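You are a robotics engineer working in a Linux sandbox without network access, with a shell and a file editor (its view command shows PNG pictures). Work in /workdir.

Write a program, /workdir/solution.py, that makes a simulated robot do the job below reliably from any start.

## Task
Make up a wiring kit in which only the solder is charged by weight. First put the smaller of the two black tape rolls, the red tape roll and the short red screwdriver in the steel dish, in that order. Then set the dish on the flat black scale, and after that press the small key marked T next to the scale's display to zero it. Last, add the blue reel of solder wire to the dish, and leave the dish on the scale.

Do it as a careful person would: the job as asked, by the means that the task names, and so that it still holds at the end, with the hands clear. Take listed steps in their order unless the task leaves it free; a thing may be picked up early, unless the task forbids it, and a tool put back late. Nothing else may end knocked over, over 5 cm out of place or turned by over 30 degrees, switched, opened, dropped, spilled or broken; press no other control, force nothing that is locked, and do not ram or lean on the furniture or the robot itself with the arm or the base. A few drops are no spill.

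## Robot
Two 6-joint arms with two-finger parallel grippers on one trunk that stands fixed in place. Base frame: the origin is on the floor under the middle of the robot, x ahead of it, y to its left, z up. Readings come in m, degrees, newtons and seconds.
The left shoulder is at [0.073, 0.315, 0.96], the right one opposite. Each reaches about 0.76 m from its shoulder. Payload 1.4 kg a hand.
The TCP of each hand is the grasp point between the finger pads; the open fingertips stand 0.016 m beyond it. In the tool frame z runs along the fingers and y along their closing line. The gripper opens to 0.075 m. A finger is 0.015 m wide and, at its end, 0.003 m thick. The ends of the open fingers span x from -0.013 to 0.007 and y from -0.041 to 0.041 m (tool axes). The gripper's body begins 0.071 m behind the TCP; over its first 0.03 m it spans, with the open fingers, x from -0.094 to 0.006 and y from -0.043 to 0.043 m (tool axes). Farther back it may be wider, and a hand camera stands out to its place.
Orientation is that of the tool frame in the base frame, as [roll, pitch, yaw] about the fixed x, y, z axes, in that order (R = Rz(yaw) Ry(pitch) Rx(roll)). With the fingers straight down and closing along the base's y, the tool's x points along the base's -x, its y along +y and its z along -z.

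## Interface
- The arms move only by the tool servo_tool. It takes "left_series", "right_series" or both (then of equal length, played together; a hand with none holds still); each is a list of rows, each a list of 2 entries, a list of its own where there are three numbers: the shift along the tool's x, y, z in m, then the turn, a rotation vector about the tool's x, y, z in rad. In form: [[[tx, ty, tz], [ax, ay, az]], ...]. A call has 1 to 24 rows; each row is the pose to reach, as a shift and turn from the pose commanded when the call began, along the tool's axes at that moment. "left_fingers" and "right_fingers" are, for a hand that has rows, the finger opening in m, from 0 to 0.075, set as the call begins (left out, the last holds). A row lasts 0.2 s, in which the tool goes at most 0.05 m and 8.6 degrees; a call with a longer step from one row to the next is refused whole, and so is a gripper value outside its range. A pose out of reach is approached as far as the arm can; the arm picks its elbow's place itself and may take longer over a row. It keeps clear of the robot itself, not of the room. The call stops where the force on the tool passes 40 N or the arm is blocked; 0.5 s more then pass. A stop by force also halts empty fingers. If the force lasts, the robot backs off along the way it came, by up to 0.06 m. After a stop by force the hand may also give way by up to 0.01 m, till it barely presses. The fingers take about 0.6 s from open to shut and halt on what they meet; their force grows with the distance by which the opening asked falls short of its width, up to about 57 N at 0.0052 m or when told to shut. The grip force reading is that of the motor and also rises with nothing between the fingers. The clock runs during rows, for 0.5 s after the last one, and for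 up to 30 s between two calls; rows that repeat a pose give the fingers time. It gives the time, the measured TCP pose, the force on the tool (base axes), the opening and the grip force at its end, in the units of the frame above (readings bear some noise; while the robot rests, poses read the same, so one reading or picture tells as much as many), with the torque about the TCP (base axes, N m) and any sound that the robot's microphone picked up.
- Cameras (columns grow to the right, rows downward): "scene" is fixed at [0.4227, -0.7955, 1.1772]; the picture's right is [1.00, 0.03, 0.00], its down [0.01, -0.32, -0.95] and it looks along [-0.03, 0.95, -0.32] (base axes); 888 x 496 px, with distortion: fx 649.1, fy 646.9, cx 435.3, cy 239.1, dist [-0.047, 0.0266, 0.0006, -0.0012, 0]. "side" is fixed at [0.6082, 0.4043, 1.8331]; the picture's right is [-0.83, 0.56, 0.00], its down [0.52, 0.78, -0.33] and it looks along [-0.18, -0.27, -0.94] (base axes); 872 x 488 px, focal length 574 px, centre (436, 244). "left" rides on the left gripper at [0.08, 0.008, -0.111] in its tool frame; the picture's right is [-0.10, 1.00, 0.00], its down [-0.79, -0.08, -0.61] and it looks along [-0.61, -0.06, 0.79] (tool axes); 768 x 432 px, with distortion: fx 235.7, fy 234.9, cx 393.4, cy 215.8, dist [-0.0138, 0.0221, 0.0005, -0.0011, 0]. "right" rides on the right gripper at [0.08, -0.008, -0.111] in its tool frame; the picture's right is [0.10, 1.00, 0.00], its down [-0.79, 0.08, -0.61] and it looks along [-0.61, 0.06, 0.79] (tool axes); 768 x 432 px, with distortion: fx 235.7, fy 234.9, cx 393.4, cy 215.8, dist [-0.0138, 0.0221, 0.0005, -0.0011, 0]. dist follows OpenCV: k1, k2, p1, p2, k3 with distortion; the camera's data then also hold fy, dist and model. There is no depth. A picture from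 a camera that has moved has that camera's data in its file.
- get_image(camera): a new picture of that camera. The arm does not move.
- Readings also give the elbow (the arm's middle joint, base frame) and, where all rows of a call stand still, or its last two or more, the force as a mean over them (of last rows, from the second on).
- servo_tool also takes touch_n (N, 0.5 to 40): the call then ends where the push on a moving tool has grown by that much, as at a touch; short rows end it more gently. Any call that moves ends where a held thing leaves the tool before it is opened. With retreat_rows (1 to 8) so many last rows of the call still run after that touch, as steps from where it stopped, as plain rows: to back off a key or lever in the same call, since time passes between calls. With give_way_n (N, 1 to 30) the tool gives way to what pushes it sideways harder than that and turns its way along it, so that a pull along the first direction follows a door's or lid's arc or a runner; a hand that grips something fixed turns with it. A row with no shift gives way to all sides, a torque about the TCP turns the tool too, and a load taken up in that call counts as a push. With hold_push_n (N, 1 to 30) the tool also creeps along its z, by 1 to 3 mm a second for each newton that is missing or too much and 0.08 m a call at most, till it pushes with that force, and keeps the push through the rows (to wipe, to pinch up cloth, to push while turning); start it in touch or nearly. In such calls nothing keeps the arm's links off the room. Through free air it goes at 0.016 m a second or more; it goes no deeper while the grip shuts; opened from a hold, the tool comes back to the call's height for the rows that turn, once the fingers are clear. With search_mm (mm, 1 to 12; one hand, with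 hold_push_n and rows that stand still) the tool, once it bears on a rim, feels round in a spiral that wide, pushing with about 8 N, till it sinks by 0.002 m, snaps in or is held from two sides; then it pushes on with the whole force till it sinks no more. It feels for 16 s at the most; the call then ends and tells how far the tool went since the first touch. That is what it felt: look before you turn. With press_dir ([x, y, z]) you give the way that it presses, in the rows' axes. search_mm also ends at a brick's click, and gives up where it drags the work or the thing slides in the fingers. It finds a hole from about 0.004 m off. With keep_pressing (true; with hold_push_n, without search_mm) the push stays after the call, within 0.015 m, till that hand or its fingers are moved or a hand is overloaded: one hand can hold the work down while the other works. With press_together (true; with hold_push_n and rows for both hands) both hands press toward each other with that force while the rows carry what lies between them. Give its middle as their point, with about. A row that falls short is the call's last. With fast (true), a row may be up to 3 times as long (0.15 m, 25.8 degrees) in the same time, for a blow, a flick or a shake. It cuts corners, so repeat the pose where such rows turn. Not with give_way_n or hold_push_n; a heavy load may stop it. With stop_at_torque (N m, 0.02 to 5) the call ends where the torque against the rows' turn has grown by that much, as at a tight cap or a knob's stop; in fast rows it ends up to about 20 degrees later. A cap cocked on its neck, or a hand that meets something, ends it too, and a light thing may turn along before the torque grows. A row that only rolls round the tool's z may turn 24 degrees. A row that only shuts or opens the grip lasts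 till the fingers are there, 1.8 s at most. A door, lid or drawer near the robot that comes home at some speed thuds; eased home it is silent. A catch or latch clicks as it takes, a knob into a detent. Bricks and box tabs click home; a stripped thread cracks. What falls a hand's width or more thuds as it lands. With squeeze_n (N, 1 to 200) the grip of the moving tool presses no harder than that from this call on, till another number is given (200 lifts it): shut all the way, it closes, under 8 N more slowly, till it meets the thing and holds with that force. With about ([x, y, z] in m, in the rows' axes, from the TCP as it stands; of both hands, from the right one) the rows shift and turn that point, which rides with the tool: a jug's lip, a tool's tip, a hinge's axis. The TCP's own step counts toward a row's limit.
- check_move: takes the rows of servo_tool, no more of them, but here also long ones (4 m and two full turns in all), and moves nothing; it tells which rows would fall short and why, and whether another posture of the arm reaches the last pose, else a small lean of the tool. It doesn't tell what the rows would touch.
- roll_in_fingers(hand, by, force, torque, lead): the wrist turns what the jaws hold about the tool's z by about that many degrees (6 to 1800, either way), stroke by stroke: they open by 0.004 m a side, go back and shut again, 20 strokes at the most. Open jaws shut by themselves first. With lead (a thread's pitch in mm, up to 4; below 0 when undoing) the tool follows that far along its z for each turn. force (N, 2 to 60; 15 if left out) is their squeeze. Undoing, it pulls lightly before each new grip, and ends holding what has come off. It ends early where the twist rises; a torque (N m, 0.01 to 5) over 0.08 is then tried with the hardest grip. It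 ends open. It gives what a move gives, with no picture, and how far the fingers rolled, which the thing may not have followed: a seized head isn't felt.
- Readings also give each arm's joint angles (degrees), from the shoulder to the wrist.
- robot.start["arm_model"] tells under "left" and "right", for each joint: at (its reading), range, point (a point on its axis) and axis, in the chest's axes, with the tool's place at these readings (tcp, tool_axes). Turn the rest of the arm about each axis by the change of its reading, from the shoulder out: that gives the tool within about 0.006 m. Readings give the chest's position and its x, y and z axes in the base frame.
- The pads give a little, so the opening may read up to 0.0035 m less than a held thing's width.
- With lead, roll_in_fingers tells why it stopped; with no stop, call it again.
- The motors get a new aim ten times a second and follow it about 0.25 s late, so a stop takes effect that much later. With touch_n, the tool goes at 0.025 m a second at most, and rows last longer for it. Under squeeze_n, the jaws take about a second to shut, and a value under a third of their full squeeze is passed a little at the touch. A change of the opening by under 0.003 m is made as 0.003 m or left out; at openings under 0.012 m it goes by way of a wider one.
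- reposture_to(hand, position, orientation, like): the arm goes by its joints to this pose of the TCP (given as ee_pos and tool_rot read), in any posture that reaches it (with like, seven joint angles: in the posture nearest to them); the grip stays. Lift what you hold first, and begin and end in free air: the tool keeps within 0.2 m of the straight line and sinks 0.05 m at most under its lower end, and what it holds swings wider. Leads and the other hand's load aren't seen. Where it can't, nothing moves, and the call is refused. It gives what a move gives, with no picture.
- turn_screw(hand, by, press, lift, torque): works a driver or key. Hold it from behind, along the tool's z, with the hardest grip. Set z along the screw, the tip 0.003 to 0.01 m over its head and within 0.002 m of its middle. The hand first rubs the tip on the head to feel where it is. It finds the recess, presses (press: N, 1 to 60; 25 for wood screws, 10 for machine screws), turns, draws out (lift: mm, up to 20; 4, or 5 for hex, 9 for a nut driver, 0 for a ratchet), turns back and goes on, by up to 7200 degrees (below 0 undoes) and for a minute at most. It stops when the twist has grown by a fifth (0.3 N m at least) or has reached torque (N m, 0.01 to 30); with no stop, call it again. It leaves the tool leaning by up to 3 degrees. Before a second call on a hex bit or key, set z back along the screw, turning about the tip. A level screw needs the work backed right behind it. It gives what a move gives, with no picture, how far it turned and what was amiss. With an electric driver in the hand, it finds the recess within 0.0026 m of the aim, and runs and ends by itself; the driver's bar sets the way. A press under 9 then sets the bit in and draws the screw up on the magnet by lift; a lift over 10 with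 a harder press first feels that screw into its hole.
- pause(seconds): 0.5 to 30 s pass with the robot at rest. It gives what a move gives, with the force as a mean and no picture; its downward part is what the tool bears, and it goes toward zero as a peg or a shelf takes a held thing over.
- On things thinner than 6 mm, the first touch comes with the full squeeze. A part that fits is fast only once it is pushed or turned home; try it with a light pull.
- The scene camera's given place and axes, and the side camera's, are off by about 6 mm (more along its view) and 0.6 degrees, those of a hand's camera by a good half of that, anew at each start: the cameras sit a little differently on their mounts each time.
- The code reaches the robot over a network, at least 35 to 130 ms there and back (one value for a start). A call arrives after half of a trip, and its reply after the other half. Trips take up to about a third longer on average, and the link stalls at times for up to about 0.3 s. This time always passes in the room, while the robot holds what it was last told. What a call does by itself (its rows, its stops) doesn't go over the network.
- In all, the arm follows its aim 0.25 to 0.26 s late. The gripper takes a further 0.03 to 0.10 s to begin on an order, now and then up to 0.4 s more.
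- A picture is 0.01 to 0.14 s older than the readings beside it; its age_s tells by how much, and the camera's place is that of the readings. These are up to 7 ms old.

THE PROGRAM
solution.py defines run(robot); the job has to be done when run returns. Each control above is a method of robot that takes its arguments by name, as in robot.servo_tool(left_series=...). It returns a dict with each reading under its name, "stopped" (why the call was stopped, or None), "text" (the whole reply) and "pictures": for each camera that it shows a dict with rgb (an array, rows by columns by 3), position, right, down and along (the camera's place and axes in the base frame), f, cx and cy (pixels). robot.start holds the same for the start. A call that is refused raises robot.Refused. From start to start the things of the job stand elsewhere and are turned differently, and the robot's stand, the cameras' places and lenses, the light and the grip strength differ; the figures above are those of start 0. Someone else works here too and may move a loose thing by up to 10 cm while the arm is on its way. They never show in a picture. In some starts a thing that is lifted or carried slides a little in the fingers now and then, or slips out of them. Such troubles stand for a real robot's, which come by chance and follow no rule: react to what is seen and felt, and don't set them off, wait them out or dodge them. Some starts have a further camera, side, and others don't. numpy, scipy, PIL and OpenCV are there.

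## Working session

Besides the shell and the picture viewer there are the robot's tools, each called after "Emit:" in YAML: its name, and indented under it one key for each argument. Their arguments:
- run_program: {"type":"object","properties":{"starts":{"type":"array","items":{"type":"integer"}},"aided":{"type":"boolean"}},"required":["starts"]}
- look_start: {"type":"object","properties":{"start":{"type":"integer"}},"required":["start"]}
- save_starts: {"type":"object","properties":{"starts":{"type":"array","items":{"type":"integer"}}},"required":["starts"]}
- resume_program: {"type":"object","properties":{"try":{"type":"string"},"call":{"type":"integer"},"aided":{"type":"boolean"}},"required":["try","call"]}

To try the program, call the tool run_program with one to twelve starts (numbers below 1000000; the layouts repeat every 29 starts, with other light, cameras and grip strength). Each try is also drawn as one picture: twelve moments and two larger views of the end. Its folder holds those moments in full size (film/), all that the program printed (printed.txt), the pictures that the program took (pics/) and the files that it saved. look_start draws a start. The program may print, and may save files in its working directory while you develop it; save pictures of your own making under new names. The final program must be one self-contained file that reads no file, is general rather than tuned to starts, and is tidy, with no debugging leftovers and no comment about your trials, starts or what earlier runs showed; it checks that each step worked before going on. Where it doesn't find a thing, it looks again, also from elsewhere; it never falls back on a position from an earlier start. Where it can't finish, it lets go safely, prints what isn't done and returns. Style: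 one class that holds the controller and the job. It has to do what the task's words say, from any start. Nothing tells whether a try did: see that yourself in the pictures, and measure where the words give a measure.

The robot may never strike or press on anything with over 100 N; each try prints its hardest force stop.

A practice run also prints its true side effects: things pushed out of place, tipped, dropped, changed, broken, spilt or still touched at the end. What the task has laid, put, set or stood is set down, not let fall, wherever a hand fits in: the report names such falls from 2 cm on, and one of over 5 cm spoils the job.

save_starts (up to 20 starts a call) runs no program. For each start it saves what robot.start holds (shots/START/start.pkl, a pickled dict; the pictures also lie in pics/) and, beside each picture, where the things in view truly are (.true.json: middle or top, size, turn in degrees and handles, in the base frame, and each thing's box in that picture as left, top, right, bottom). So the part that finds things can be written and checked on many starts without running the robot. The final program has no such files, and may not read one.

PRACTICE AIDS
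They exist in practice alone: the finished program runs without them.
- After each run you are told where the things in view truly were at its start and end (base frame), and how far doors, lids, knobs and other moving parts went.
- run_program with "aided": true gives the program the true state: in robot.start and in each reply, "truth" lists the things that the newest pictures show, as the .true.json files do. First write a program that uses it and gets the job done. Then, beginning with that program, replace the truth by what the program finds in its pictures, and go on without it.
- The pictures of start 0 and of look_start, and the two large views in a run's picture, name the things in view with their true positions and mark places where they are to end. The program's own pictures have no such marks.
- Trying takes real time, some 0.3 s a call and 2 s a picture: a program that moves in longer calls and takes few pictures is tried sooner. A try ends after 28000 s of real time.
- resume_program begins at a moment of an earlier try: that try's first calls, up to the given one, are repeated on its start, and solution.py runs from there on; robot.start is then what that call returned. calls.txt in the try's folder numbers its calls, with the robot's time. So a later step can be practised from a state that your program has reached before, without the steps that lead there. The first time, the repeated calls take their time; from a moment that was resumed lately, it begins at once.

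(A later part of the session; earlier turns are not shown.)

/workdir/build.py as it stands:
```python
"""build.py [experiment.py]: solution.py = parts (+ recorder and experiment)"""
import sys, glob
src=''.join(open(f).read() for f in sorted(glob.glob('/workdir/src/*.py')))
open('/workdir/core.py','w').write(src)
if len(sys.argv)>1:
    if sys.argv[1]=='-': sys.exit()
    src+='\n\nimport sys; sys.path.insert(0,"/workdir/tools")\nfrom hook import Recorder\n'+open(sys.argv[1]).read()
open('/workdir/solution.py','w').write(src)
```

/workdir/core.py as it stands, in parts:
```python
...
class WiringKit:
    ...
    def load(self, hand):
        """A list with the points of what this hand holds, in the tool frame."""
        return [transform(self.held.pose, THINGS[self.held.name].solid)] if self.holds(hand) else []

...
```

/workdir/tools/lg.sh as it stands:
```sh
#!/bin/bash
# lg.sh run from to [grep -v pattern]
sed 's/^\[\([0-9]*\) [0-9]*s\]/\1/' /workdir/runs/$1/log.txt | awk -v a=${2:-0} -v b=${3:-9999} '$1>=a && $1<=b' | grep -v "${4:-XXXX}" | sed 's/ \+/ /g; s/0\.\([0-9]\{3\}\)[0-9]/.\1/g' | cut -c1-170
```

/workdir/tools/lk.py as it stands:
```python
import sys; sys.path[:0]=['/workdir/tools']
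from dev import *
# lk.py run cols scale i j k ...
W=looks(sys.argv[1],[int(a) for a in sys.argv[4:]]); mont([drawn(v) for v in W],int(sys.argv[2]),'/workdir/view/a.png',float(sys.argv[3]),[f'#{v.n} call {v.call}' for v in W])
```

View /workdir/start0/pics/000_side.png

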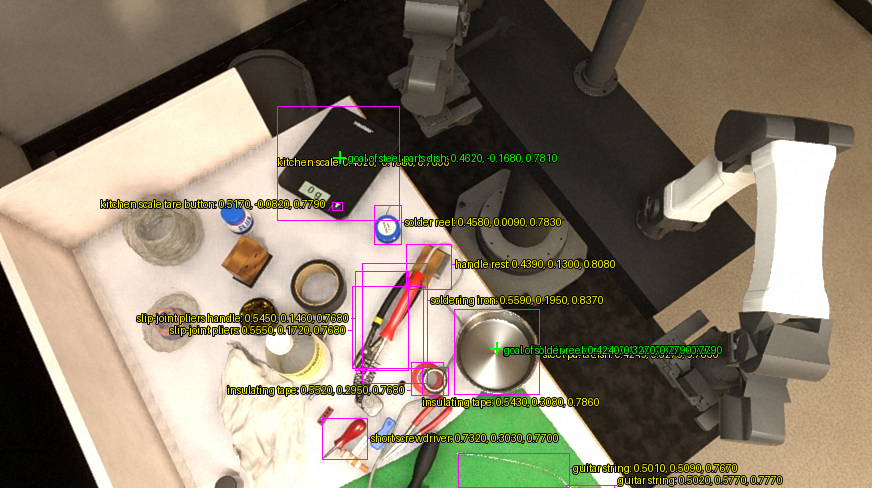

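View /workdir/start0/pics/000_scene.png

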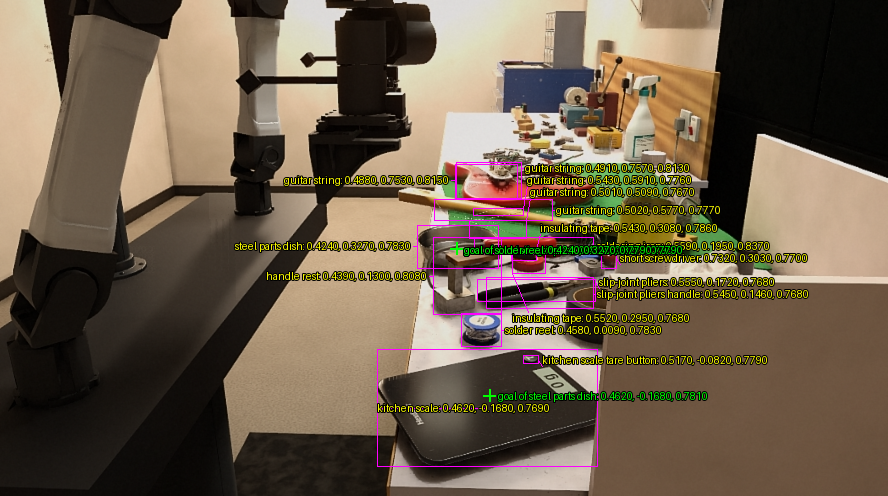

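```bash
cd /workdir; tools/lg.sh 010_start0 0 400 'XXXX' | head -230
```

```text
45 search black tape [.531,.309,.791 y0 t0,0] 0.80 views 19
45 search red tape [.538,.296,.772 y0 t0,0] 0.58 views 19
45 search screwdriver [.686,.302,.769 y8 t0,0] 0.76 views 19
45 search reel [.449,.014,.782 y0 t0,0] 0.91 views 19
45 search dish [.411,.327,.802 y0 t0,0] 0.72 views 19
45 search scale [.530,-.128,.774 y115 t0,0] 0.79 views 19
45 take_stock -> bench .756 black tape[.531,.309,.791 y0 t0,0] red tape[.538,.296,.772 y0 t0,0] screwdriver[.686,.302,.769 y8 t0,0] reel[.449,.014,.782 y0 t0,0] dish[.411
45 >put_in_dish black tape
45 >pick black tape 
45 >approach black tape 
45 plan_grasp black tape -> left (.528,.307,.793 h40 lean8 tilt0) .066 
46 travel left (.528,.307,.838 h40 lean8 tilt0) -> n=1 off=[-2.2 1.6 3.1]
47 fingers left .066 -> gap 0.066 0.0
48 settle left (.528,.307,.838 h40 lean8 tilt0) .003 -> [ 0.3 -1. 0.1] n=1 lag=[ 2. -2.6 -3. ] F=[-14.3, 0.3, 0.0]
49 look left -> #0 res=[-1.4 -0.2 -0.4 -0. 0.1 -0. ]
49 refine black tape [.531,.308,.791 y0 t0,0] 0.92 shift [ 0.4 -0.8 0. ]
49 confirm black tape -> True 
51 settle left (.529,.306,.821 h40 lean8 tilt0) .002 -> [-0.3 0.3 1.7] n=2 lag=[-0.9 -1.8 -6.7] F=[-6.8, -0.7, 1.3]
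52 settle left (.529,.306,.805 h40 lean8 tilt0) .002 -> [-1.2 0.5 0. ] n=1 lag=[-2.2 -1.3 -6.6] F=[-4.5, 0.1, 2.0]
53 settle left (.529,.306,.793 h40 lean8 tilt0) -> [-1.2 -0.9 1. ] n=1 lag=[-3.5 -2.2 -5.7] F=[5.8, -0.8, -0.1]
53 lower left (.529,.306,.793 h40 lean8 tilt0) -> -.001 
54 fingers left 0 -> gap .043 56.5
56 settle left (.529,.306,.835 h40 lean8 tilt0) .005 -> [-1.2 -0.6 -2.5] n=1 lag=[ 2. -0.5 8.6] F=[8.8, 0.0, -2.0]
56 >approach dish 
56 plan_release <(36, 4, 4)> -> left (.444,.320,.791 h-10 lean8 tilt0) .055 
58 travel left (.444,.320,.836 h-10 lean8 tilt0) -> n=2 off=[2.2 0.5 6.1]
59 settle left (.444,.320,.836 h-10 lean8 tilt0) .003 -> [-0. 0.2 1.3] n=1 lag=[-2.4 -0.3 -4.8] F=[1.2, 0.8, 2.5]
60 look left -> #1 res=[ 0.6 -0.1 0.8 0. -0.1 -0. ]
60 refine dish [.415,.328,.802 y0 t0,0] 0.68 shift [3.4 0.5 0. ]
60 confirm dish -> True 
60 >set_down left (.448,.320,.791 h-10 lean8 tilt0) .055
63 settle left (.448,.320,.817 h-10 lean8 tilt0) .002 -> [ 0.5 -0.1 1. ] n=3 lag=[2.6 0.4 1.3] F=[-1.3, 0.1, -1.1]
65 settle left (.448,.320,.801 h-10 lean8 tilt0) .002 -> [-0.5 0.3 1.1] n=2 lag=[-3.6 0.8 -4. ] F=[2.6, 0.0, 2.4]
67 settle left (.448,.320,.789 h-10 lean8 tilt0) -> [ 0.6 0.2 -0.8] n=2 lag=[-2.1 0.9 -6.5] F=[-3.0, -0.9, 4.7]
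67 lower left (.448,.320,.789 h-10 lean8 tilt0) -> .000 
68 fingers left .055 -> gap .055 0.1
70 settle left (.447,.319,.835 h-10 lean8 tilt0) .005 -> [-1.1 0.2 -0.1] n=1 lag=[2.3 2.5 7.6] F=[1.3, 0.1, -2.4]
71 fingers left .075 -> gap 0.075 0.2
71 >find left dish
72 travel left (.395,.348,.896 h5 lean0 tilt0) -> n=1 off=[-0.9 -0.1 -6.2]
73 look left -> #2 res=[-1. -1.9 0.1 -0. 0. -0.2]
73 search dish [.413,.326,.799 y0 t0,0] 0.67 views 1
74 travel left (.433,.266,.896 h34 lean15 tilt0) -> n=1 off=[-0.6 0.4 -3.3]
75 look left -> #3 res=[-0.6 0.5 -0.2 0.1 0. 0. ]
75 search dish [.413,.327,.802 y0 t0,0] 0.69 views 2
75 find left dish -> <2> [.413,.327,.802 y0 t0,0]
75 >put_in_dish red tape
75 >pick red tape 
75 >approach red tape 
75 plan_grasp red tape -> left (.536,.301,.777 h-60 lean24 tilt0) .075 
77 travel left (.536,.301,.822 h-60 lean24 tilt0) -> n=2 off=[ 2.4 -0.7 7.9]
78 fingers left .075 -> gap 0.075 0.1
79 settle left (.536,.301,.822 h-60 lean24 tilt0) .003 -> [-0.1 -0.5 1.7] n=1 lag=[-2.7 0.2 -6.3] F=[0.0, -0.5, 1.6]
80 look left -> #4 res=[-0.7 -2.4 -0.6 0. -0.1 0. ]
80 refine red tape [.534,.301,.772 y0 t0,0] 0.85 shift [-3.8 5.5 0. ]
80 confirm red tape -> False 
80 >find left red tape
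81 travel left (.558,.276,.896 h-60 lean15 tilt-0) -> n=1 off=[1.5 1.9 4.6]
82 look left -> #5 res=[-1.8 1. 0. 0.2 0. -0.1]
82 search red tape [.533,.302,.772 y0 t0,0] 0.87 views 1
84 travel left (.553,.322,.896 h60 lean15 tilt24) -> n=2 off=[-0.9 -1.7 -5.2]
85 look left -> #6 res=[-1.6 -1.5 -0.1 0. 0.1 -0.1]
85 search red tape [.533,.303,.773 y0 t0,0] 0.87 views 2
85 find left red tape -> <2> [.533,.303,.773 y0 t0,0]
85 plan_grasp red tape -> left (.531,.301,.777 h40 lean0 tilt0) .075 
86 travel left (.531,.301,.822 h40 lean0 tilt0) -> n=1 off=[-0.1 0.9 3.6]
87 fingers left .075 -> gap 0.075 0.0
88 settle left (.531,.301,.822 h40 lean0 tilt0) .003 -> [-0.7 0.3 -1. ] n=1 lag=[-0.9 -0.7 -4.6] F=[-2.3, 1.4, 0.8]
89 look left -> #7 res=[-1.6 1.1 -0.8 0. 0.1 0.1]
89 refine red tape [.534,.303,.773 y0 t0,0] 0.90 shift [1.5 0.3 0. ]
89 confirm red tape -> True 
91 settle left (.533,.302,.805 h40 lean0 tilt0) .002 -> [-0.2 -0. -0.5] n=2 lag=[-1.6 -2.2 -8.3] F=[-2.6, 0.0, 1.2]
92 settle left (.533,.302,.789 h40 lean0 tilt0) .002 -> [0. 1.6 1.4] n=1 lag=[-1.7 -0.6 -6.8] F=[-11.9, -0.1, 1.8]
93 settle left (.533,.302,.777 h40 lean0 tilt0) -> [-0.7 0.9 -1.1] n=1 lag=[-2.4 0.3 -7.9] F=[-2.1, -0.4, 1.4]
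93 lower left (.533,.302,.777 h40 lean0 tilt0) -> .001 
94 fingers left 0 -> gap .054 57.1
96 settle left (.533,.301,.823 h40 lean0 tilt-0) .005 -> [-2.1 -1.1 -4. ] n=1 lag=[ 1.6 -0.7 7.1] F=[1.6, -0.2, -2.4]
96 >approach dish 
96 plan_release <(36, 4, 4)> -> left (.408,.360,.794 h-80 lean0 tilt-0) .066 
99 travel left (.408,.360,.839 h-80 lean0 tilt-0) -> n=3 off=[-3.2 -0.4 1.8]
100 settle left (.408,.360,.839 h-80 lean0 tilt-0) .003 -> [ 0.4 -0.2 -0.2] n=1 lag=[ 3.5 0.2 -2. ] F=[-3.9, -1.7, -0.3]
101 look left -> #8 res=[ 0.4 -2.9 0.4 -0.1 0.1 -0.2]
101 refine dish [.412,.328,.802 y0 t0,0] 0.59 shift [-1. 0.8 0. ]
101 confirm dish -> True 
101 >set_down left (.407,.361,.794 h-80 lean0 tilt-0) .066
103 settle left (.407,.361,.820 h-80 lean0 tilt-0) .002 -> [0.3 0.7 1.7] n=2 lag=[-1.1 2.3 -2.1] F=[-0.2, 0.1, 0.8]
105 settle left (.407,.361,.804 h-80 lean0 tilt-0) .002 -> [ 1.8 -0.1 1.3] n=2 lag=[-1.4 2. -2.5] F=[1.9, -1.5, 1.0]
110 settle left (.407,.361,.792 h-80 lean0 tilt-0) -> [-1.4 0.1 -2.7] n=5 lag=[ -9.4 3.7 -18.6] F=[-3.1, -1.2, 9.5]
110 lower left (.407,.361,.792 h-80 lean0 tilt-0) -> .002 
111 fingers left .066 -> gap .066 0.1
113 settle left (.409,.360,.842 h-80 lean0 tilt-1) .005 -> [-2. -2.8 -0.8] n=1 lag=[ 2.2 -0.7 5.5] F=[4.9, 0.6, -1.5]
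114 fingers left .075 -> gap 0.075 0.2
114 >find left dish
115 travel left (.432,.348,.896 h-85 lean0 tilt0) -> n=1 off=[-2.6 1.5 -2.3]
116 look left -> #9 res=[-0.3 -0.1 0.4 0.1 -0. 0. ]
116 search dish [.411,.326,.799 y0 t0,0] 0.67 views 1
117 travel left (.391,.306,.896 h-56 lean0 tilt-25) -> n=1 off=[-1.3 1.3 -1.6]
118 look left -> #10 res=[-0.4 -0.8 1.4 -0. -0.1 0. ]
118 search dish [.411,.327,.800 y0 t0,0] 0.68 views 2
118 find left dish -> <2> [.411,.327,.800 y0 t0,0]
118 >put_in_dish screwdriver
118 >pick screwdriver 
118 >approach screwdriver 
118 plan_grasp screwdriver -> left (.683,.302,.776 h13 lean33 tilt5) .047 
120 travel left (.683,.302,.821 h13 lean33 tilt5) -> n=2 off=[ 0.5 -0.5 -0.4]
121 fingers left .047 -> gap .046 0.1
128 settle left (.683,.302,.821 h13 lean33 tilt5) .003 -> [ 1.8 -0.2 3.8] n=7 lag=[ 2.2 -0.3 9.2] F=[11.8, 0.0, -1.7]
129 look left -> #11 res=[-2. 0. -3.4 -0.1 0.3 0. ]
129 refine screwdriver [.686,.303,.769 y8 t0,0] 0.46 shift [-0.2 1.2 0. ]
129 confirm screwdriver -> False 
129 >find left screwdriver
131 travel left (.666,.282,.896 h-90 lean30 tilt-21) -> n=2 off=[1. 2.6 6.6]
132 look left -> #12 res=[-0. -0. 0. -0. 0. 0.]
132 search screwdriver [.700,.299,.769 y11 t0,0] 0.85 views 1
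133 travel left (.680,.279,.896 h-30 lean30 tilt-21) -> n=1 off=[-1.4 1.9 -9.4]
134 look left -> #13 res=[-2.2 0.5 -2.3 -0. 0.2 -0. ]
134 search screwdriver [.685,.302,.773 y9 t0,0] 0.67 views 2
134 find left screwdriver -> <2> [.685,.302,.773 y9 t0,0]
134 plan_grasp screwdriver -> left (.683,.303,.779 h4 lean33 tilt10) .047 
135 travel left (.683,.303,.824 h4 lean33 tilt10) -> n=1 off=[1.2 0.4 5.5]
136 fingers left .047 -> gap .046 0.0
137 settle left (.683,.303,.824 h4 lean33 tilt10) .003 -> [ 1.1 -0. 1.8] n=1 lag=[-0.5 -0.4 -4.2] F=[-5.8, -1.2, 1.3]
138 look left -> #14 res=[-2.2 -1.2 -2.6 -0.1 0.2 -0.1]
138 refine screwdriver [.684,.303,.773 y9 t0,0] 0.52 shift [-1.8 1.8 0. ]
138 confirm screwdriver -> False 
145 settle left (.683,.303,.807 h4 lean33 tilt10) .002 -> [-1.7 -0.2 -3.6] n=7 lag=[-1.8 -0.2 -6.2] F=[4.1, 0.2, 0.3]
151 settle left (.683,.303,.791 h4 lean33 tilt10) .002 -> [0. 0.2 1.6] n=6 lag=[0.4 0.1 3.2] F=[-14.7, -0.9, 0.5]
158 settle left (.683,.303,.779 h4 lean33 tilt10) -> [-2.5 1. -1.1] n=7 lag=[ -9.9 -0. -14.7] F=[-11.7, 0.1, 1.7]
158 lower left (.683,.303,.779 h4 lean33 tilt10) -> .001 
159 fingers left 0 -> gap 0.024 57.2
163 settle left (.685,.302,.824 h4 lean33 tilt10) .005 -> [ 4.8 0.3 14.3] n=3 lag=[ 9.9 -0.5 23.9] F=[0.0, -0.3, -4.2]
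163 >approach dish 
163 plan_release <(3, 4, 4)> -> left (.409,.359,.811 h-58 lean33 tilt10) .036 
165 travel left (.409,.359,.856 h-58 lean33 tilt10) -> n=2 off=[-3.7 2.9 0.4]
166 settle left (.409,.359,.856 h-58 lean33 tilt10) .003 -> [-1.4 -0.2 -0.1] n=1 lag=[ 2.1 -3.1 -0.5] F=[-3.7, -1.0, 1.3]
167 look left -> #15 res=[-0.3 -0.6 0. 0. 0. -0.1]
167 refine dish [.413,.323,.800 y0 t0,0] 0.59 shift [ 1.5 -3.6 0. ]
167 confirm dish -> True 
167 >set_down left (.410,.356,.811 h-58 lean33 tilt10) .036
170 settle left (.410,.356,.837 h-58 lean33 tilt10) .002 -> [0.7 0.7 1.2] n=3 lag=[ 0.5 -1. -2.1] F=[1.5, 1.4, -0.6]
172 settle left (.410,.356,.821 h-58 lean33 tilt10) .002 -> [0. 0.9 0.2] n=2 lag=[-0.6 0. -4.5] F=[-4.0, -1.1, 1.8]
174 settle left (.410,.356,.809 h-58 lean33 tilt10) -> [-1.4 1.5 -8.4] n=2 lag=[ -2.6 1.8 -22.3] F=[-1.8, 0.1, 10.2]
174 lower left (.410,.356,.809 h-58 lean33 tilt10) -> .008 
175 fingers left .036 -> gap .035 0.1
177 settle left (.413,.354,.856 h-58 lean35 tilt10) .005 -> [-0.2 -1.2 0.6] n=1 lag=[1.4 0.8 6.1] F=[0.4, -0.7, -3.1]
178 fingers left .075 -> gap .074 0.0
178 >find left dish
179 travel left (.393,.303,.896 h-56 lean0 tilt-25) -> n=1 off=[ 0.3 -0.9 -3. ]
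180 look left -> #16 res=[-0. -1.1 1.1 -0.2 0. 0. ]
180 search dish [.413,.327,.800 y0 t0,0] 0.70 views 1
181 travel left (.433,.347,.896 h-86 lean0 tilt-0) -> n=1 off=[-0.6 -1. 2.8]
182 look left -> #17 res=[ 0.2 -1.8 0.4 -0.1 0.1 -0.3]
182 search dish [.412,.327,.800 y0 t0,0] 0.70 views 2
182 find left dish -> <2> [.412,.327,.800 y0 t0,0]
182 >move_dish 
182 >pick dish 
182 >approach dish 
182 plan_pinch -> left (.340,.329,.794 h-90 lean0 tilt-20) .024 
183 travel left (.340,.329,.839 h-90 lean0 tilt-20) -> n=1 off=[ 0.7 -0.5 -0.5]
184 fingers left .024 -> gap 0.024 0.0
184 settle left (.340,.329,.839 h-90 lean0 tilt-20) .003 -> [0.6 0.9 1.5] n=0 lag=[0.4 0.9 1.6] F=[1.6, 0.4, -1.4]
185 look left -> #18 res=[ 0.8 -1. 2.1 -0.2 -0.2 -0. ]
185 refine dish [.412,.327,.800 y0 t0,0] 0.63 shift [-0. 0.5 0. ]
185 confirm dish -> True 
187 settle left (.340,.329,.822 h-90 lean0 tilt-20) .002 -> [ 1.8 -0.5 -0.1] n=2 lag=[-0.3 0.3 -1.8] F=[-2.1, -0.6, 1.5]
188 settle left (.340,.329,.806 h-90 lean0 tilt-20) .002 -> [-0.4 -0.7 -1.6] n=1 lag=[-0.8 -0.3 -3.4] F=[-0.8, -0.3, 2.3]
190 settle left (.340,.329,.794 h-90 lean0 tilt-20) -> [-0. 0. 1.1] n=2 lag=[-2.4 -0.7 -2.4] F=[-1.8, -0.5, 1.6]
190 lower left (.340,.329,.794 h-90 lean0 tilt-20) -> -.001 
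191 fingers left 0 -> gap .003 57.2
192 settle left (.341,.329,.839 h-90 lean-0 tilt-20) .005 -> [25.6 0.5 16.4] n=0 lag=[21.9 -0.8 14.5] F=[0.4, 0.5, -7.5]
193 look left -> #19 res=[-0.7 0.4 0.2 0.1 0.1 -0.1]
193 >approach scale 
193 plan_release <(6, 36, 4, 4)> scale -> left (.365,-.149,.811 h-110 lean-0 tilt-20) .015 
196 travel left (.365,-.149,.856 h-110 lean-0 tilt-20) -> n=3 off=[-14.5 9.1 -17.2]
196 settle left (.365,-.149,.856 h-110 lean-0 tilt-20) .003 -> [14.5 -9.1 17.2] n=0 lag=[14.2 -8.9 18. ] F=[-5.5, 13.2, -4.5]
197 look left -> #20 res=[-0.1 -0. -0. -0. 0. -0. ]
197 refine ? [.529,-.129,.774 y115 t0,0] 0.54 shift [-0.9 -0.3 0. ]
197 confirm scale -> False 
197 >find left scale
198 travel left (.390,-.108,.896 h-132 lean-1 tilt-15) -> n=1 off=[-12.5 9.2 -28.6]
199 look left -> #21 res=[-0.5 0.2 0.1 0.1 0.1 0. ]
199 search scale [.525,-.092,.791 y-92 t0,0] 0.58 views 1
200 travel left (.385,-.072,.936 h-130 lean-1 tilt-10) -> n=1 off=[ -9.7 7.5 -28.9]
201 look left -> #22 res=[-3.4 -1.4 -0.5 -0. 0.2 -0.3]
201 search scale [.532,-.127,.775 y116 t0,0] 0.79 views 2
201 find left scale -> <2> [.532,-.127,.775 y116 t0,0]
201 plan_release <(6, 36, 4, 4)> scale -> left (.380,-.128,.812 h-130 lean-0 tilt-20) .015 
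202 travel left (.380,-.128,.857 h-130 lean-0 tilt-20) -> n=1 off=[-11.1 12.1 -13.7]
202 settle left (.380,-.128,.857 h-130 lean-0 tilt-20) .003 -> [ 11.1 -12.1 13.7] n=0 lag=[ 10.7 -11.9 14.6] F=[-1.3, 3.6, -2.1]
203 look left -> #23 res=[-0.5 -0.3 0.2 -0. 0.1 0. ]
203 refine ? [.532,-.125,.775 y116 t0,0] 0.60 shift [-0.2 1.4 0. ]
203 confirm scale -> True 
203 >set_down left (.380,-.127,.812 h-130 lean-0 tilt-20) .024
204 settle left (.380,-.127,.838 h-130 lean-0 tilt-20) .002 -> [ 1. -2.6 6.7] n=1 lag=[ 11.9 -14.4 20.5] F=[-0.1, 0.8, -3.7]
206 settle left (.380,-.127,.822 h-130 lean-0 tilt-20) .002 -> [-0.4 0.4 -0.7] n=2 lag=[ 11. -12.5 16.5] F=[-0.3, 0.3, -2.3]
213 settle left (.380,-.127,.810 h-130 lean-0 tilt-20) -> [-0.7 0.5 -2.4] n=7 lag=[ 5.7 -13.1 -4.1] F=[-2.1, 3.6, 3.4]
213 lower left (.380,-.127,.810 h-130 lean-0 tilt-20) -> .002 
214 fingers left .024 -> gap .023 0.1
218 settle left (.385,-.138,.858 h-130 lean1 tilt-23) .005 -> [-0.4 0.9 -2.5] n=3 lag=[-0.6 1.8 0.9] F=[3.2, -5.1, 0.0]
220 travel left (.240,.470,1.0000 h30 lean0 tilt0) -> n=2 off=[ 2.6 1.8 -0.3]
220 >find right dish
221 travel right (.413,-.154,.896 h19 lean15 tilt0) -> n=1 off=[-1.5 0.2 -0.6]
222 look right -> #24 res=[-1.2 -1.1 0.8 -0. 0.1 -0. ]
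222 search dish [.430,-.175,.816 y0 t0,0] 0.70 views 1
223 travel right (.410,-.195,.896 h79 lean15 tilt-0) -> n=1 off=[ 1.4 1.5 -2.5]
224 look right -> #25 res=[-0.8 0.5 -0.8 -0.1 0.1 0.1]
224 search dish [.430,-.175,.817 y0 t0,0] 0.74 views 2
224 find right dish -> <2> [.430,-.175,.817 y-40 t0,0]
224 >zero_scale 
224 >approach scale 
224 plan_press -> right (.508,-.078,.794 h-15 lean0 tilt-8) 0 
226 travel right (.508,-.078,.839 h-15 lean0 tilt-8) -> n=2 off=[2.2 0.6 5.1]
227 fingers right 0 -> gap 0.0 44.0
227 settle right (.508,-.078,.839 h-15 lean0 tilt-8) .003 -> [-1.3 -0.5 -1. ] n=0 lag=[-1.3 -0.5 -1. ] F=[-7.7, -1.8, 0.2]
228 look right -> #26 res=[-0.6 -1.2 0. -0.1 0. -0.1]
228 refine scale [.530,-.127,.775 y116 t0,0] 0.86 shift [-1.3 -1.5 0. ]
228 confirm scale -> True 
231 settle right (.507,-.080,.825 h-15 lean0 tilt-8) .002 -> [1. 0.7 0.5] n=3 lag=[2.3 3. 8. ] F=[-1.8, -0.3, -2.2]
233 settle right (.507,-.080,.809 h-15 lean0 tilt-8) .002 -> [ 0.6 -0.9 0.7] n=2 lag=[ 0.4 0.8 -0.2] F=[5.9, 1.6, 0.8]
240 settle right (.507,-.080,.797 h-15 lean0 tilt-8) -> [ 0.7 0.4 -1.6] n=7 lag=[-0.6 -0.4 1.5] F=[-5.0, -1.9, -0.5]
240 lower right (.507,-.080,.797 h-15 lean0 tilt-8) -> .001 
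244 settle right (.507,-.080,.786 h-15 lean0 tilt-8) -> [-3.2 -0.9 -4.7] n=4 lag=[-13.9 -6.8 -19.8] F=[-1.0, -0.2, 5.1]
246 settle right (.510,-.079,.836 h-15 lean1 tilt-9) .005 -> [-0.4 -0.6 -0.1] n=1 lag=[2.7 0.1 6.3] F=[-7.7, -3.8, -2.7]
247 fingers right .075 -> gap 0.075 0.1
247 >find right scale
248 travel right (.590,-.107,.896 h50 lean15 tilt24) -> n=1 off=[-0.2 -0.6 -8.2]
249 look right -> #27 res=[-0.6 -0.1 -1. 0. 0. -0.1]
249 search scale [.530,-.129,.774 y114 t0,0] 0.78 views 1
250 travel right (.550,-.069,.896 h-10 lean30 tilt-21) -> n=1 off=[-1. 1.5 -7.4]
251 look right -> #28 res=[-3.6 0.3 -0.9 0. 0.2 0.2]
```

View /workdir/runs/010_start0/film.png

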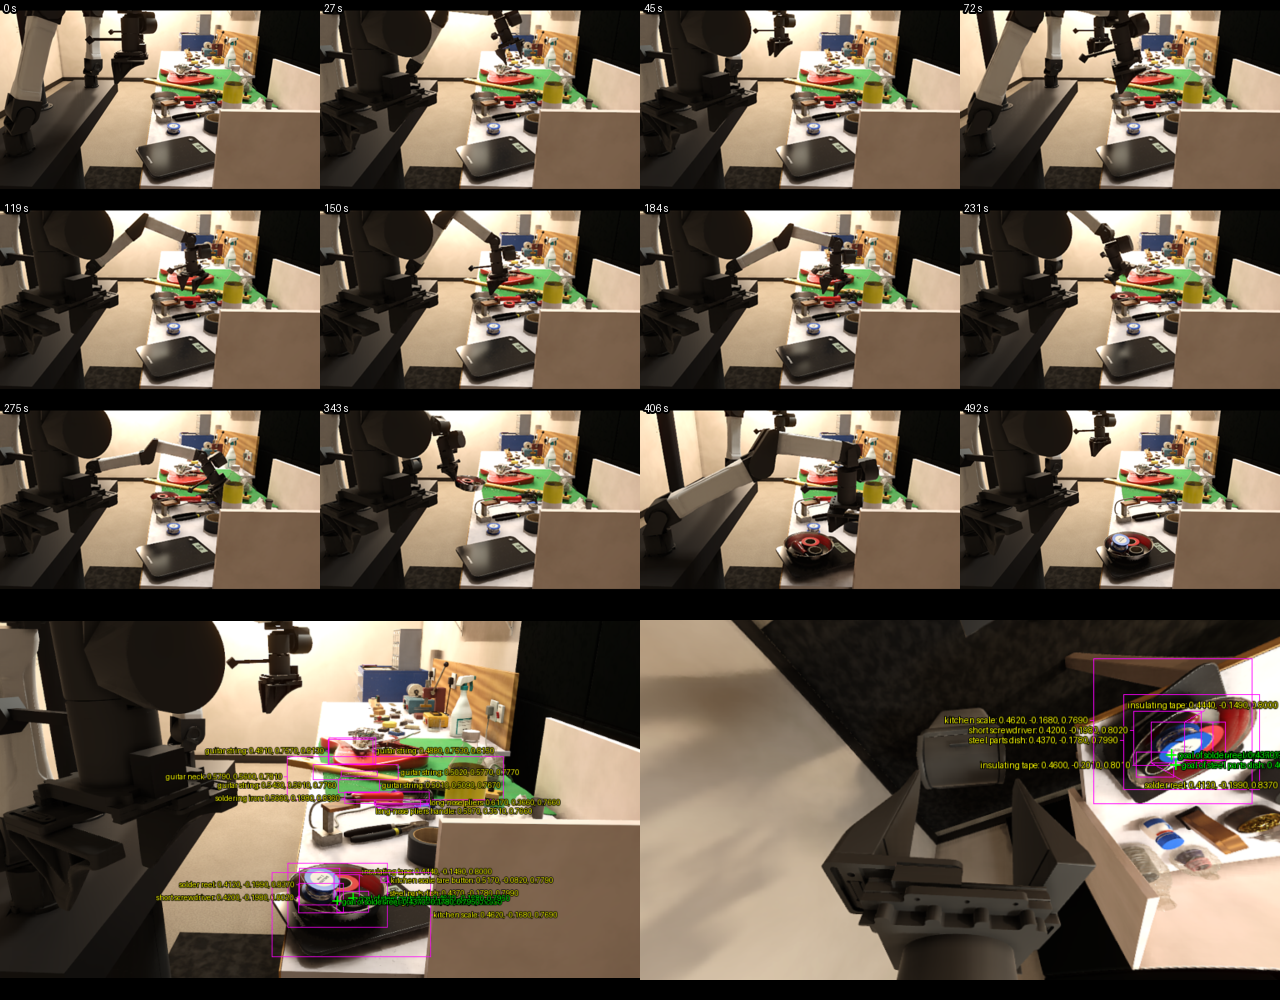

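```bash
cd /workdir; tools/lg.sh 010_start0 251 400 'settle' | head -50; python3 tools/lk.py 010_start0 2 0.8 9 16 17 24 25 33
```

```text
251 look right -> #28 res=[-3.6 0.3 -0.9 0. 0.2 0.2]
251 search scale [.530,-.129,.774 y115 t0,0] 0.83 views 2
251 find right scale -> <2> [.530,-.129,.774 y115 t0,0]
251 >put_in_dish reel
251 >pick reel 
251 >approach reel 
251 plan_grasp reel -> right (.446,.013,.775 h30 lean8 tilt-0) .072 
252 travel right (.446,.013,.820 h30 lean8 tilt-0) -> n=1 off=[ 2. -0.1 5.4]
253 fingers right .072 -> gap 0.072 0.1
255 look right -> #29 res=[-1.1 -1.6 -0.1 -0. 0.1 -0.2]
255 refine reel [.449,.014,.782 y0 t0,0] 0.63 shift [ 0.1 -0.5 0. ]
255 confirm reel -> True 
260 lower right (.446,.012,.775 h30 lean8 tilt-0) -> .000 
261 fingers right 0 -> gap .050 56.6
265 >approach dish 
265 plan_release <(36, 4, 4)> -> right (.398,-.187,.810 h10 lean8 tilt-0) .062 
267 travel right (.398,-.187,.855 h10 lean8 tilt-0) -> n=2 off=[-4.6 -1.5 -1.1]
269 look right -> #30 res=[-1.4 -0.1 0.3 -0.1 0.1 0.2]
269 refine dish [.431,-.174,.817 y-40 t0,0] 0.79 shift [0.9 0.5 0. ]
269 confirm dish -> True 
269 >set_down right (.398,-.187,.810 h10 lean8 tilt-0) .062
273 lower right (.398,-.187,.808 h10 lean8 tilt-0) -> .023 
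274 fingers right .062 -> gap .062 0.1
277 fingers right .075 -> gap 0.075 0.1
277 >find right dish
278 travel right (.411,-.154,.896 h19 lean15 tilt0) -> n=1 off=[-1.9 -0.4 -5.8]
279 look right -> #31 res=[-1.4 -1. -0.1 -0.1 0.1 0.1]
279 search dish [.430,-.175,.816 y0 t0,0] 0.71 views 1
280 travel right (.410,-.195,.896 h79 lean15 tilt-0) -> n=1 off=[ 1. 1.2 -3.9]
281 look right -> #32 res=[-0.5 -0.1 -0.4 -0.1 0. 0.1]
281 search dish [.430,-.175,.816 y0 t0,0] 0.73 views 2
281 find right dish -> <2> [.430,-.175,.816 y-40 t0,0]
283 travel right (.240,-.470,1.0000 h-30 lean0 tilt0) -> n=2 off=[ 1.5 1.7 -1.2]Traceback (most recent call last):
  File "/workdir/tools/lk.py", line 4, in <module>
    W=looks(sys.argv[1],[int(a) for a in sys.argv[4:]]); mont([drawn(v) for v in W],int(sys.argv[2]),'/workdir/view/a.png',float(sys.argv[3]),[f'#{v.n} call {v.call}' for v in W])
  File "/workdir/tools/dev.py", line 61, in looks
    v=Record(**Ls[i]); v.rgb=cv2.imread(F[v.index-1])[...,::-1].copy(); v.n=i
               ~~^^^
IndexError: list index out of range
```

View /workdir/view/a.png

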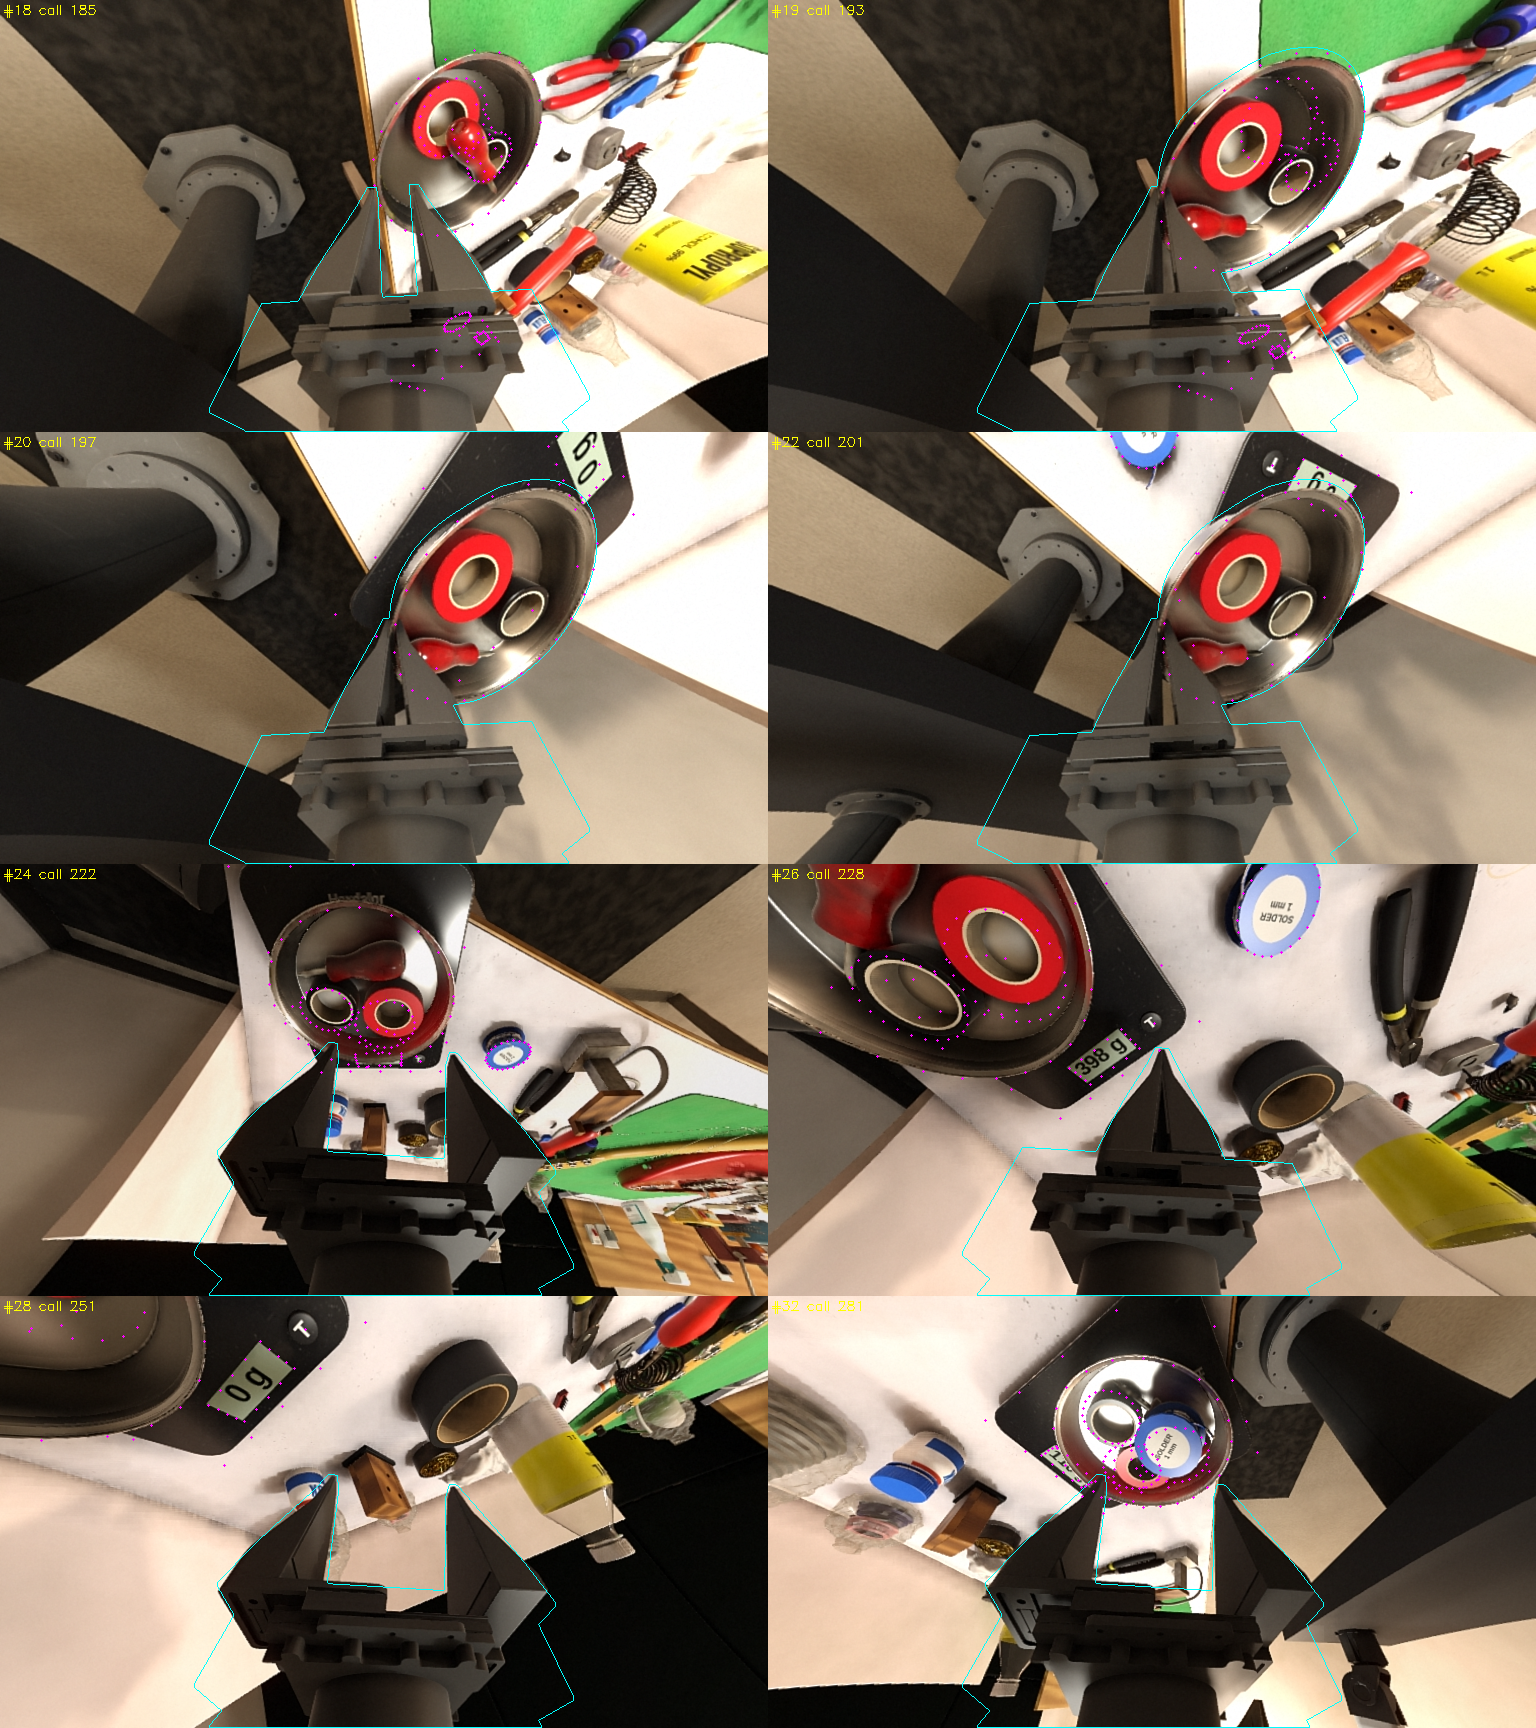

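```bash
cd /workdir; python3 build.py -; cat > /tmp/v.py <<'E'
import sys; sys.path[:0]=['/workdir/tools']
from dev import *; import json
for s in range(29):
    T={}
    for f in glob.glob(f'shots/{s}/pics/*.true.json'):
        j=json.load(open(f)); j=j if isinstance(j,list) else j.get('things',j)
        for t in j:
            n=t['name']
            if n=='insulating tape': n='red' if t['size'][0]>0.05 else 'black'
            T[n]=t
    print(s,' '.join(f"{n[-6:]}({T[n]['centre'][0]*1e3:.0f},{T[n]['centre'][1]*1e3:.0f},{T[n]['centre'][2]*1e3:.0f},{T[n].get('yaw',0):.0f})" for n in ['black','red','short screwdriver','steel parts dish','solder reel','kitchen scale'] if n in T))
E
python3 /tmp/v.py
```

```text
0 black(543,308,786,-90) red(552,295,768,-90) driver(732,303,770,-99) s dish(424,327,783,-92) r reel(458,9,783,-106)  scale(462,-168,769,115)
1 black(543,308,786,-90) red(552,295,768,-90) driver(732,303,770,-99) s dish(424,327,783,-92) r reel(434,8,783,18)  scale(476,-188,769,97)
2 black(493,258,786,-90) red(502,245,768,-90) driver(682,253,770,-99) s dish(374,277,783,-92) r reel(469,-30,783,-169)  scale(451,-204,769,170)
3 black(493,208,786,-90) red(502,195,768,-90) driver(682,203,770,-99) s dish(374,227,783,-92) r reel(360,-80,783,74)  scale(412,-305,769,126)
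4 black(543,258,786,-90) red(552,245,768,-90) driver(732,253,770,-99) s dish(424,277,783,-92) r reel(452,-7,783,-168)  scale(509,-188,769,79)
5 black(493,258,786,-90) red(502,245,768,-90) driver(682,253,770,-99) s dish(374,277,783,-92) r reel(474,-44,783,-167)  scale(441,-230,769,12)
6 black(543,308,786,-90) red(552,295,768,-90) driver(732,303,770,-99) s dish(424,327,783,-92) r reel(386,34,783,91)  scale(507,-204,769,-99)
7 black(543,258,786,-90) red(552,245,768,-90) driver(732,253,770,-99) s dish(424,277,783,-92) r reel(526,-45,783,78)  scale(466,-248,769,71)
8 black(493,258,786,-90) red(502,245,768,-90) driver(682,253,770,-99) s dish(374,277,783,-92) r reel(454,-36,783,-136)  scale(407,-244,769,-94)
9 black(543,208,786,-90) red(552,195,768,-90) driver(732,203,770,-99) s dish(424,227,783,-92) r reel(467,-65,783,-74)  scale(476,-238,769,70)
10 black(543,308,786,-90) red(552,295,768,-90) driver(732,303,770,-99) s dish(424,327,783,-92) r reel(510,0,783,-171)  scale(485,-170,769,-102)
11 black(543,258,786,-90) red(552,245,768,-90) driver(732,253,770,-99) s dish(424,277,783,-92) r reel(429,-12,783,-78)  scale(523,-199,769,6)
12 black(543,258,786,-90) red(552,245,768,-90) driver(732,253,770,-99) s dish(424,277,783,-92) r reel(500,-10,783,-102)  scale(461,-200,769,-56)
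13 black(543,258,786,-90) red(552,245,768,-90) driver(732,253,770,-99) s dish(424,277,783,-92) r reel(433,-24,783,7)  scale(464,-227,769,24)
14 black(543,258,786,-90) red(552,245,768,-90) driver(732,253,770,-99) s dish(424,277,783,-92) r reel(525,-18,783,-86)  scale(498,-192,769,113)
15 black(493,308,786,-90) red(502,295,768,-90) driver(682,303,770,-99) s dish(374,327,783,-92) r reel(415,7,783,62)  scale(451,-158,769,76)
16 black(543,308,786,-90) red(552,295,768,-90) driver(732,303,770,-99) s dish(424,327,783,-92) r reel(469,32,783,-19)  scale(496,-192,769,109)
17 black(543,258,786,-90) red(552,245,768,-90) driver(732,253,770,-99) s dish(424,277,783,-92) r reel(396,-17,783,-120)  scale(467,-239,769,-68)
18 black(543,208,786,-90) red(552,195,768,-90) driver(732,203,770,-99) s dish(424,227,783,-92) r reel(516,-104,783,126)  scale(458,-309,769,-167)
19 black(543,308,786,-90) red(552,295,768,-90) driver(732,303,770,-99) s dish(424,327,783,-92) r reel(421,31,783,155)  scale(497,-173,769,-13)
20 black(543,258,786,-90) red(552,245,768,-90) driver(732,253,770,-99) s dish(424,277,783,-92) r reel(457,-38,783,-179)  scale(476,-197,769,-100)
21 black(543,258,786,-90) red(552,245,768,-90) driver(732,253,770,-99) s dish(424,277,783,-92) r reel(462,-59,783,-78)  scale(515,-227,769,101)
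22 black(543,258,786,-90) red(552,245,768,-90) driver(732,253,770,-99) s dish(424,277,783,-92) r reel(481,-59,783,102)  scale(476,-242,769,87)
23 black(543,258,786,-90) red(552,245,768,-90) driver(732,253,770,-99) s dish(424,277,783,-92) r reel(403,-45,783,9)  scale(490,-241,769,-24)
24 black(543,258,786,-90) red(552,245,768,-90) driver(732,253,770,-99) s dish(424,277,783,-92) r reel(414,-29,783,5)  scale(468,-219,769,146)
25 black(543,308,786,-90) red(552,295,768,-90) driver(732,303,770,-99) s dish(424,327,783,-92) r reel(487,21,783,-56)  scale(486,-162,769,-16)
26 black(543,258,786,-90) red(552,245,768,-90) driver(732,253,770,-99) s dish(424,277,783,-92) r reel(513,-18,783,-56)  scale(522,-195,769,-10)
27 black(493,308,786,-90) red(502,295,768,-90) driver(682,303,770,-99) s dish(374,327,783,-92) r reel(428,33,783,-92)  scale(423,-164,769,-65)
28 black(493,308,786,-90) red(502,295,768,-90) driver(682,303,770,-99) s dish(374,327,783,-92) r reel(364,-4,783,152)  scale(423,-198,769,108)
```

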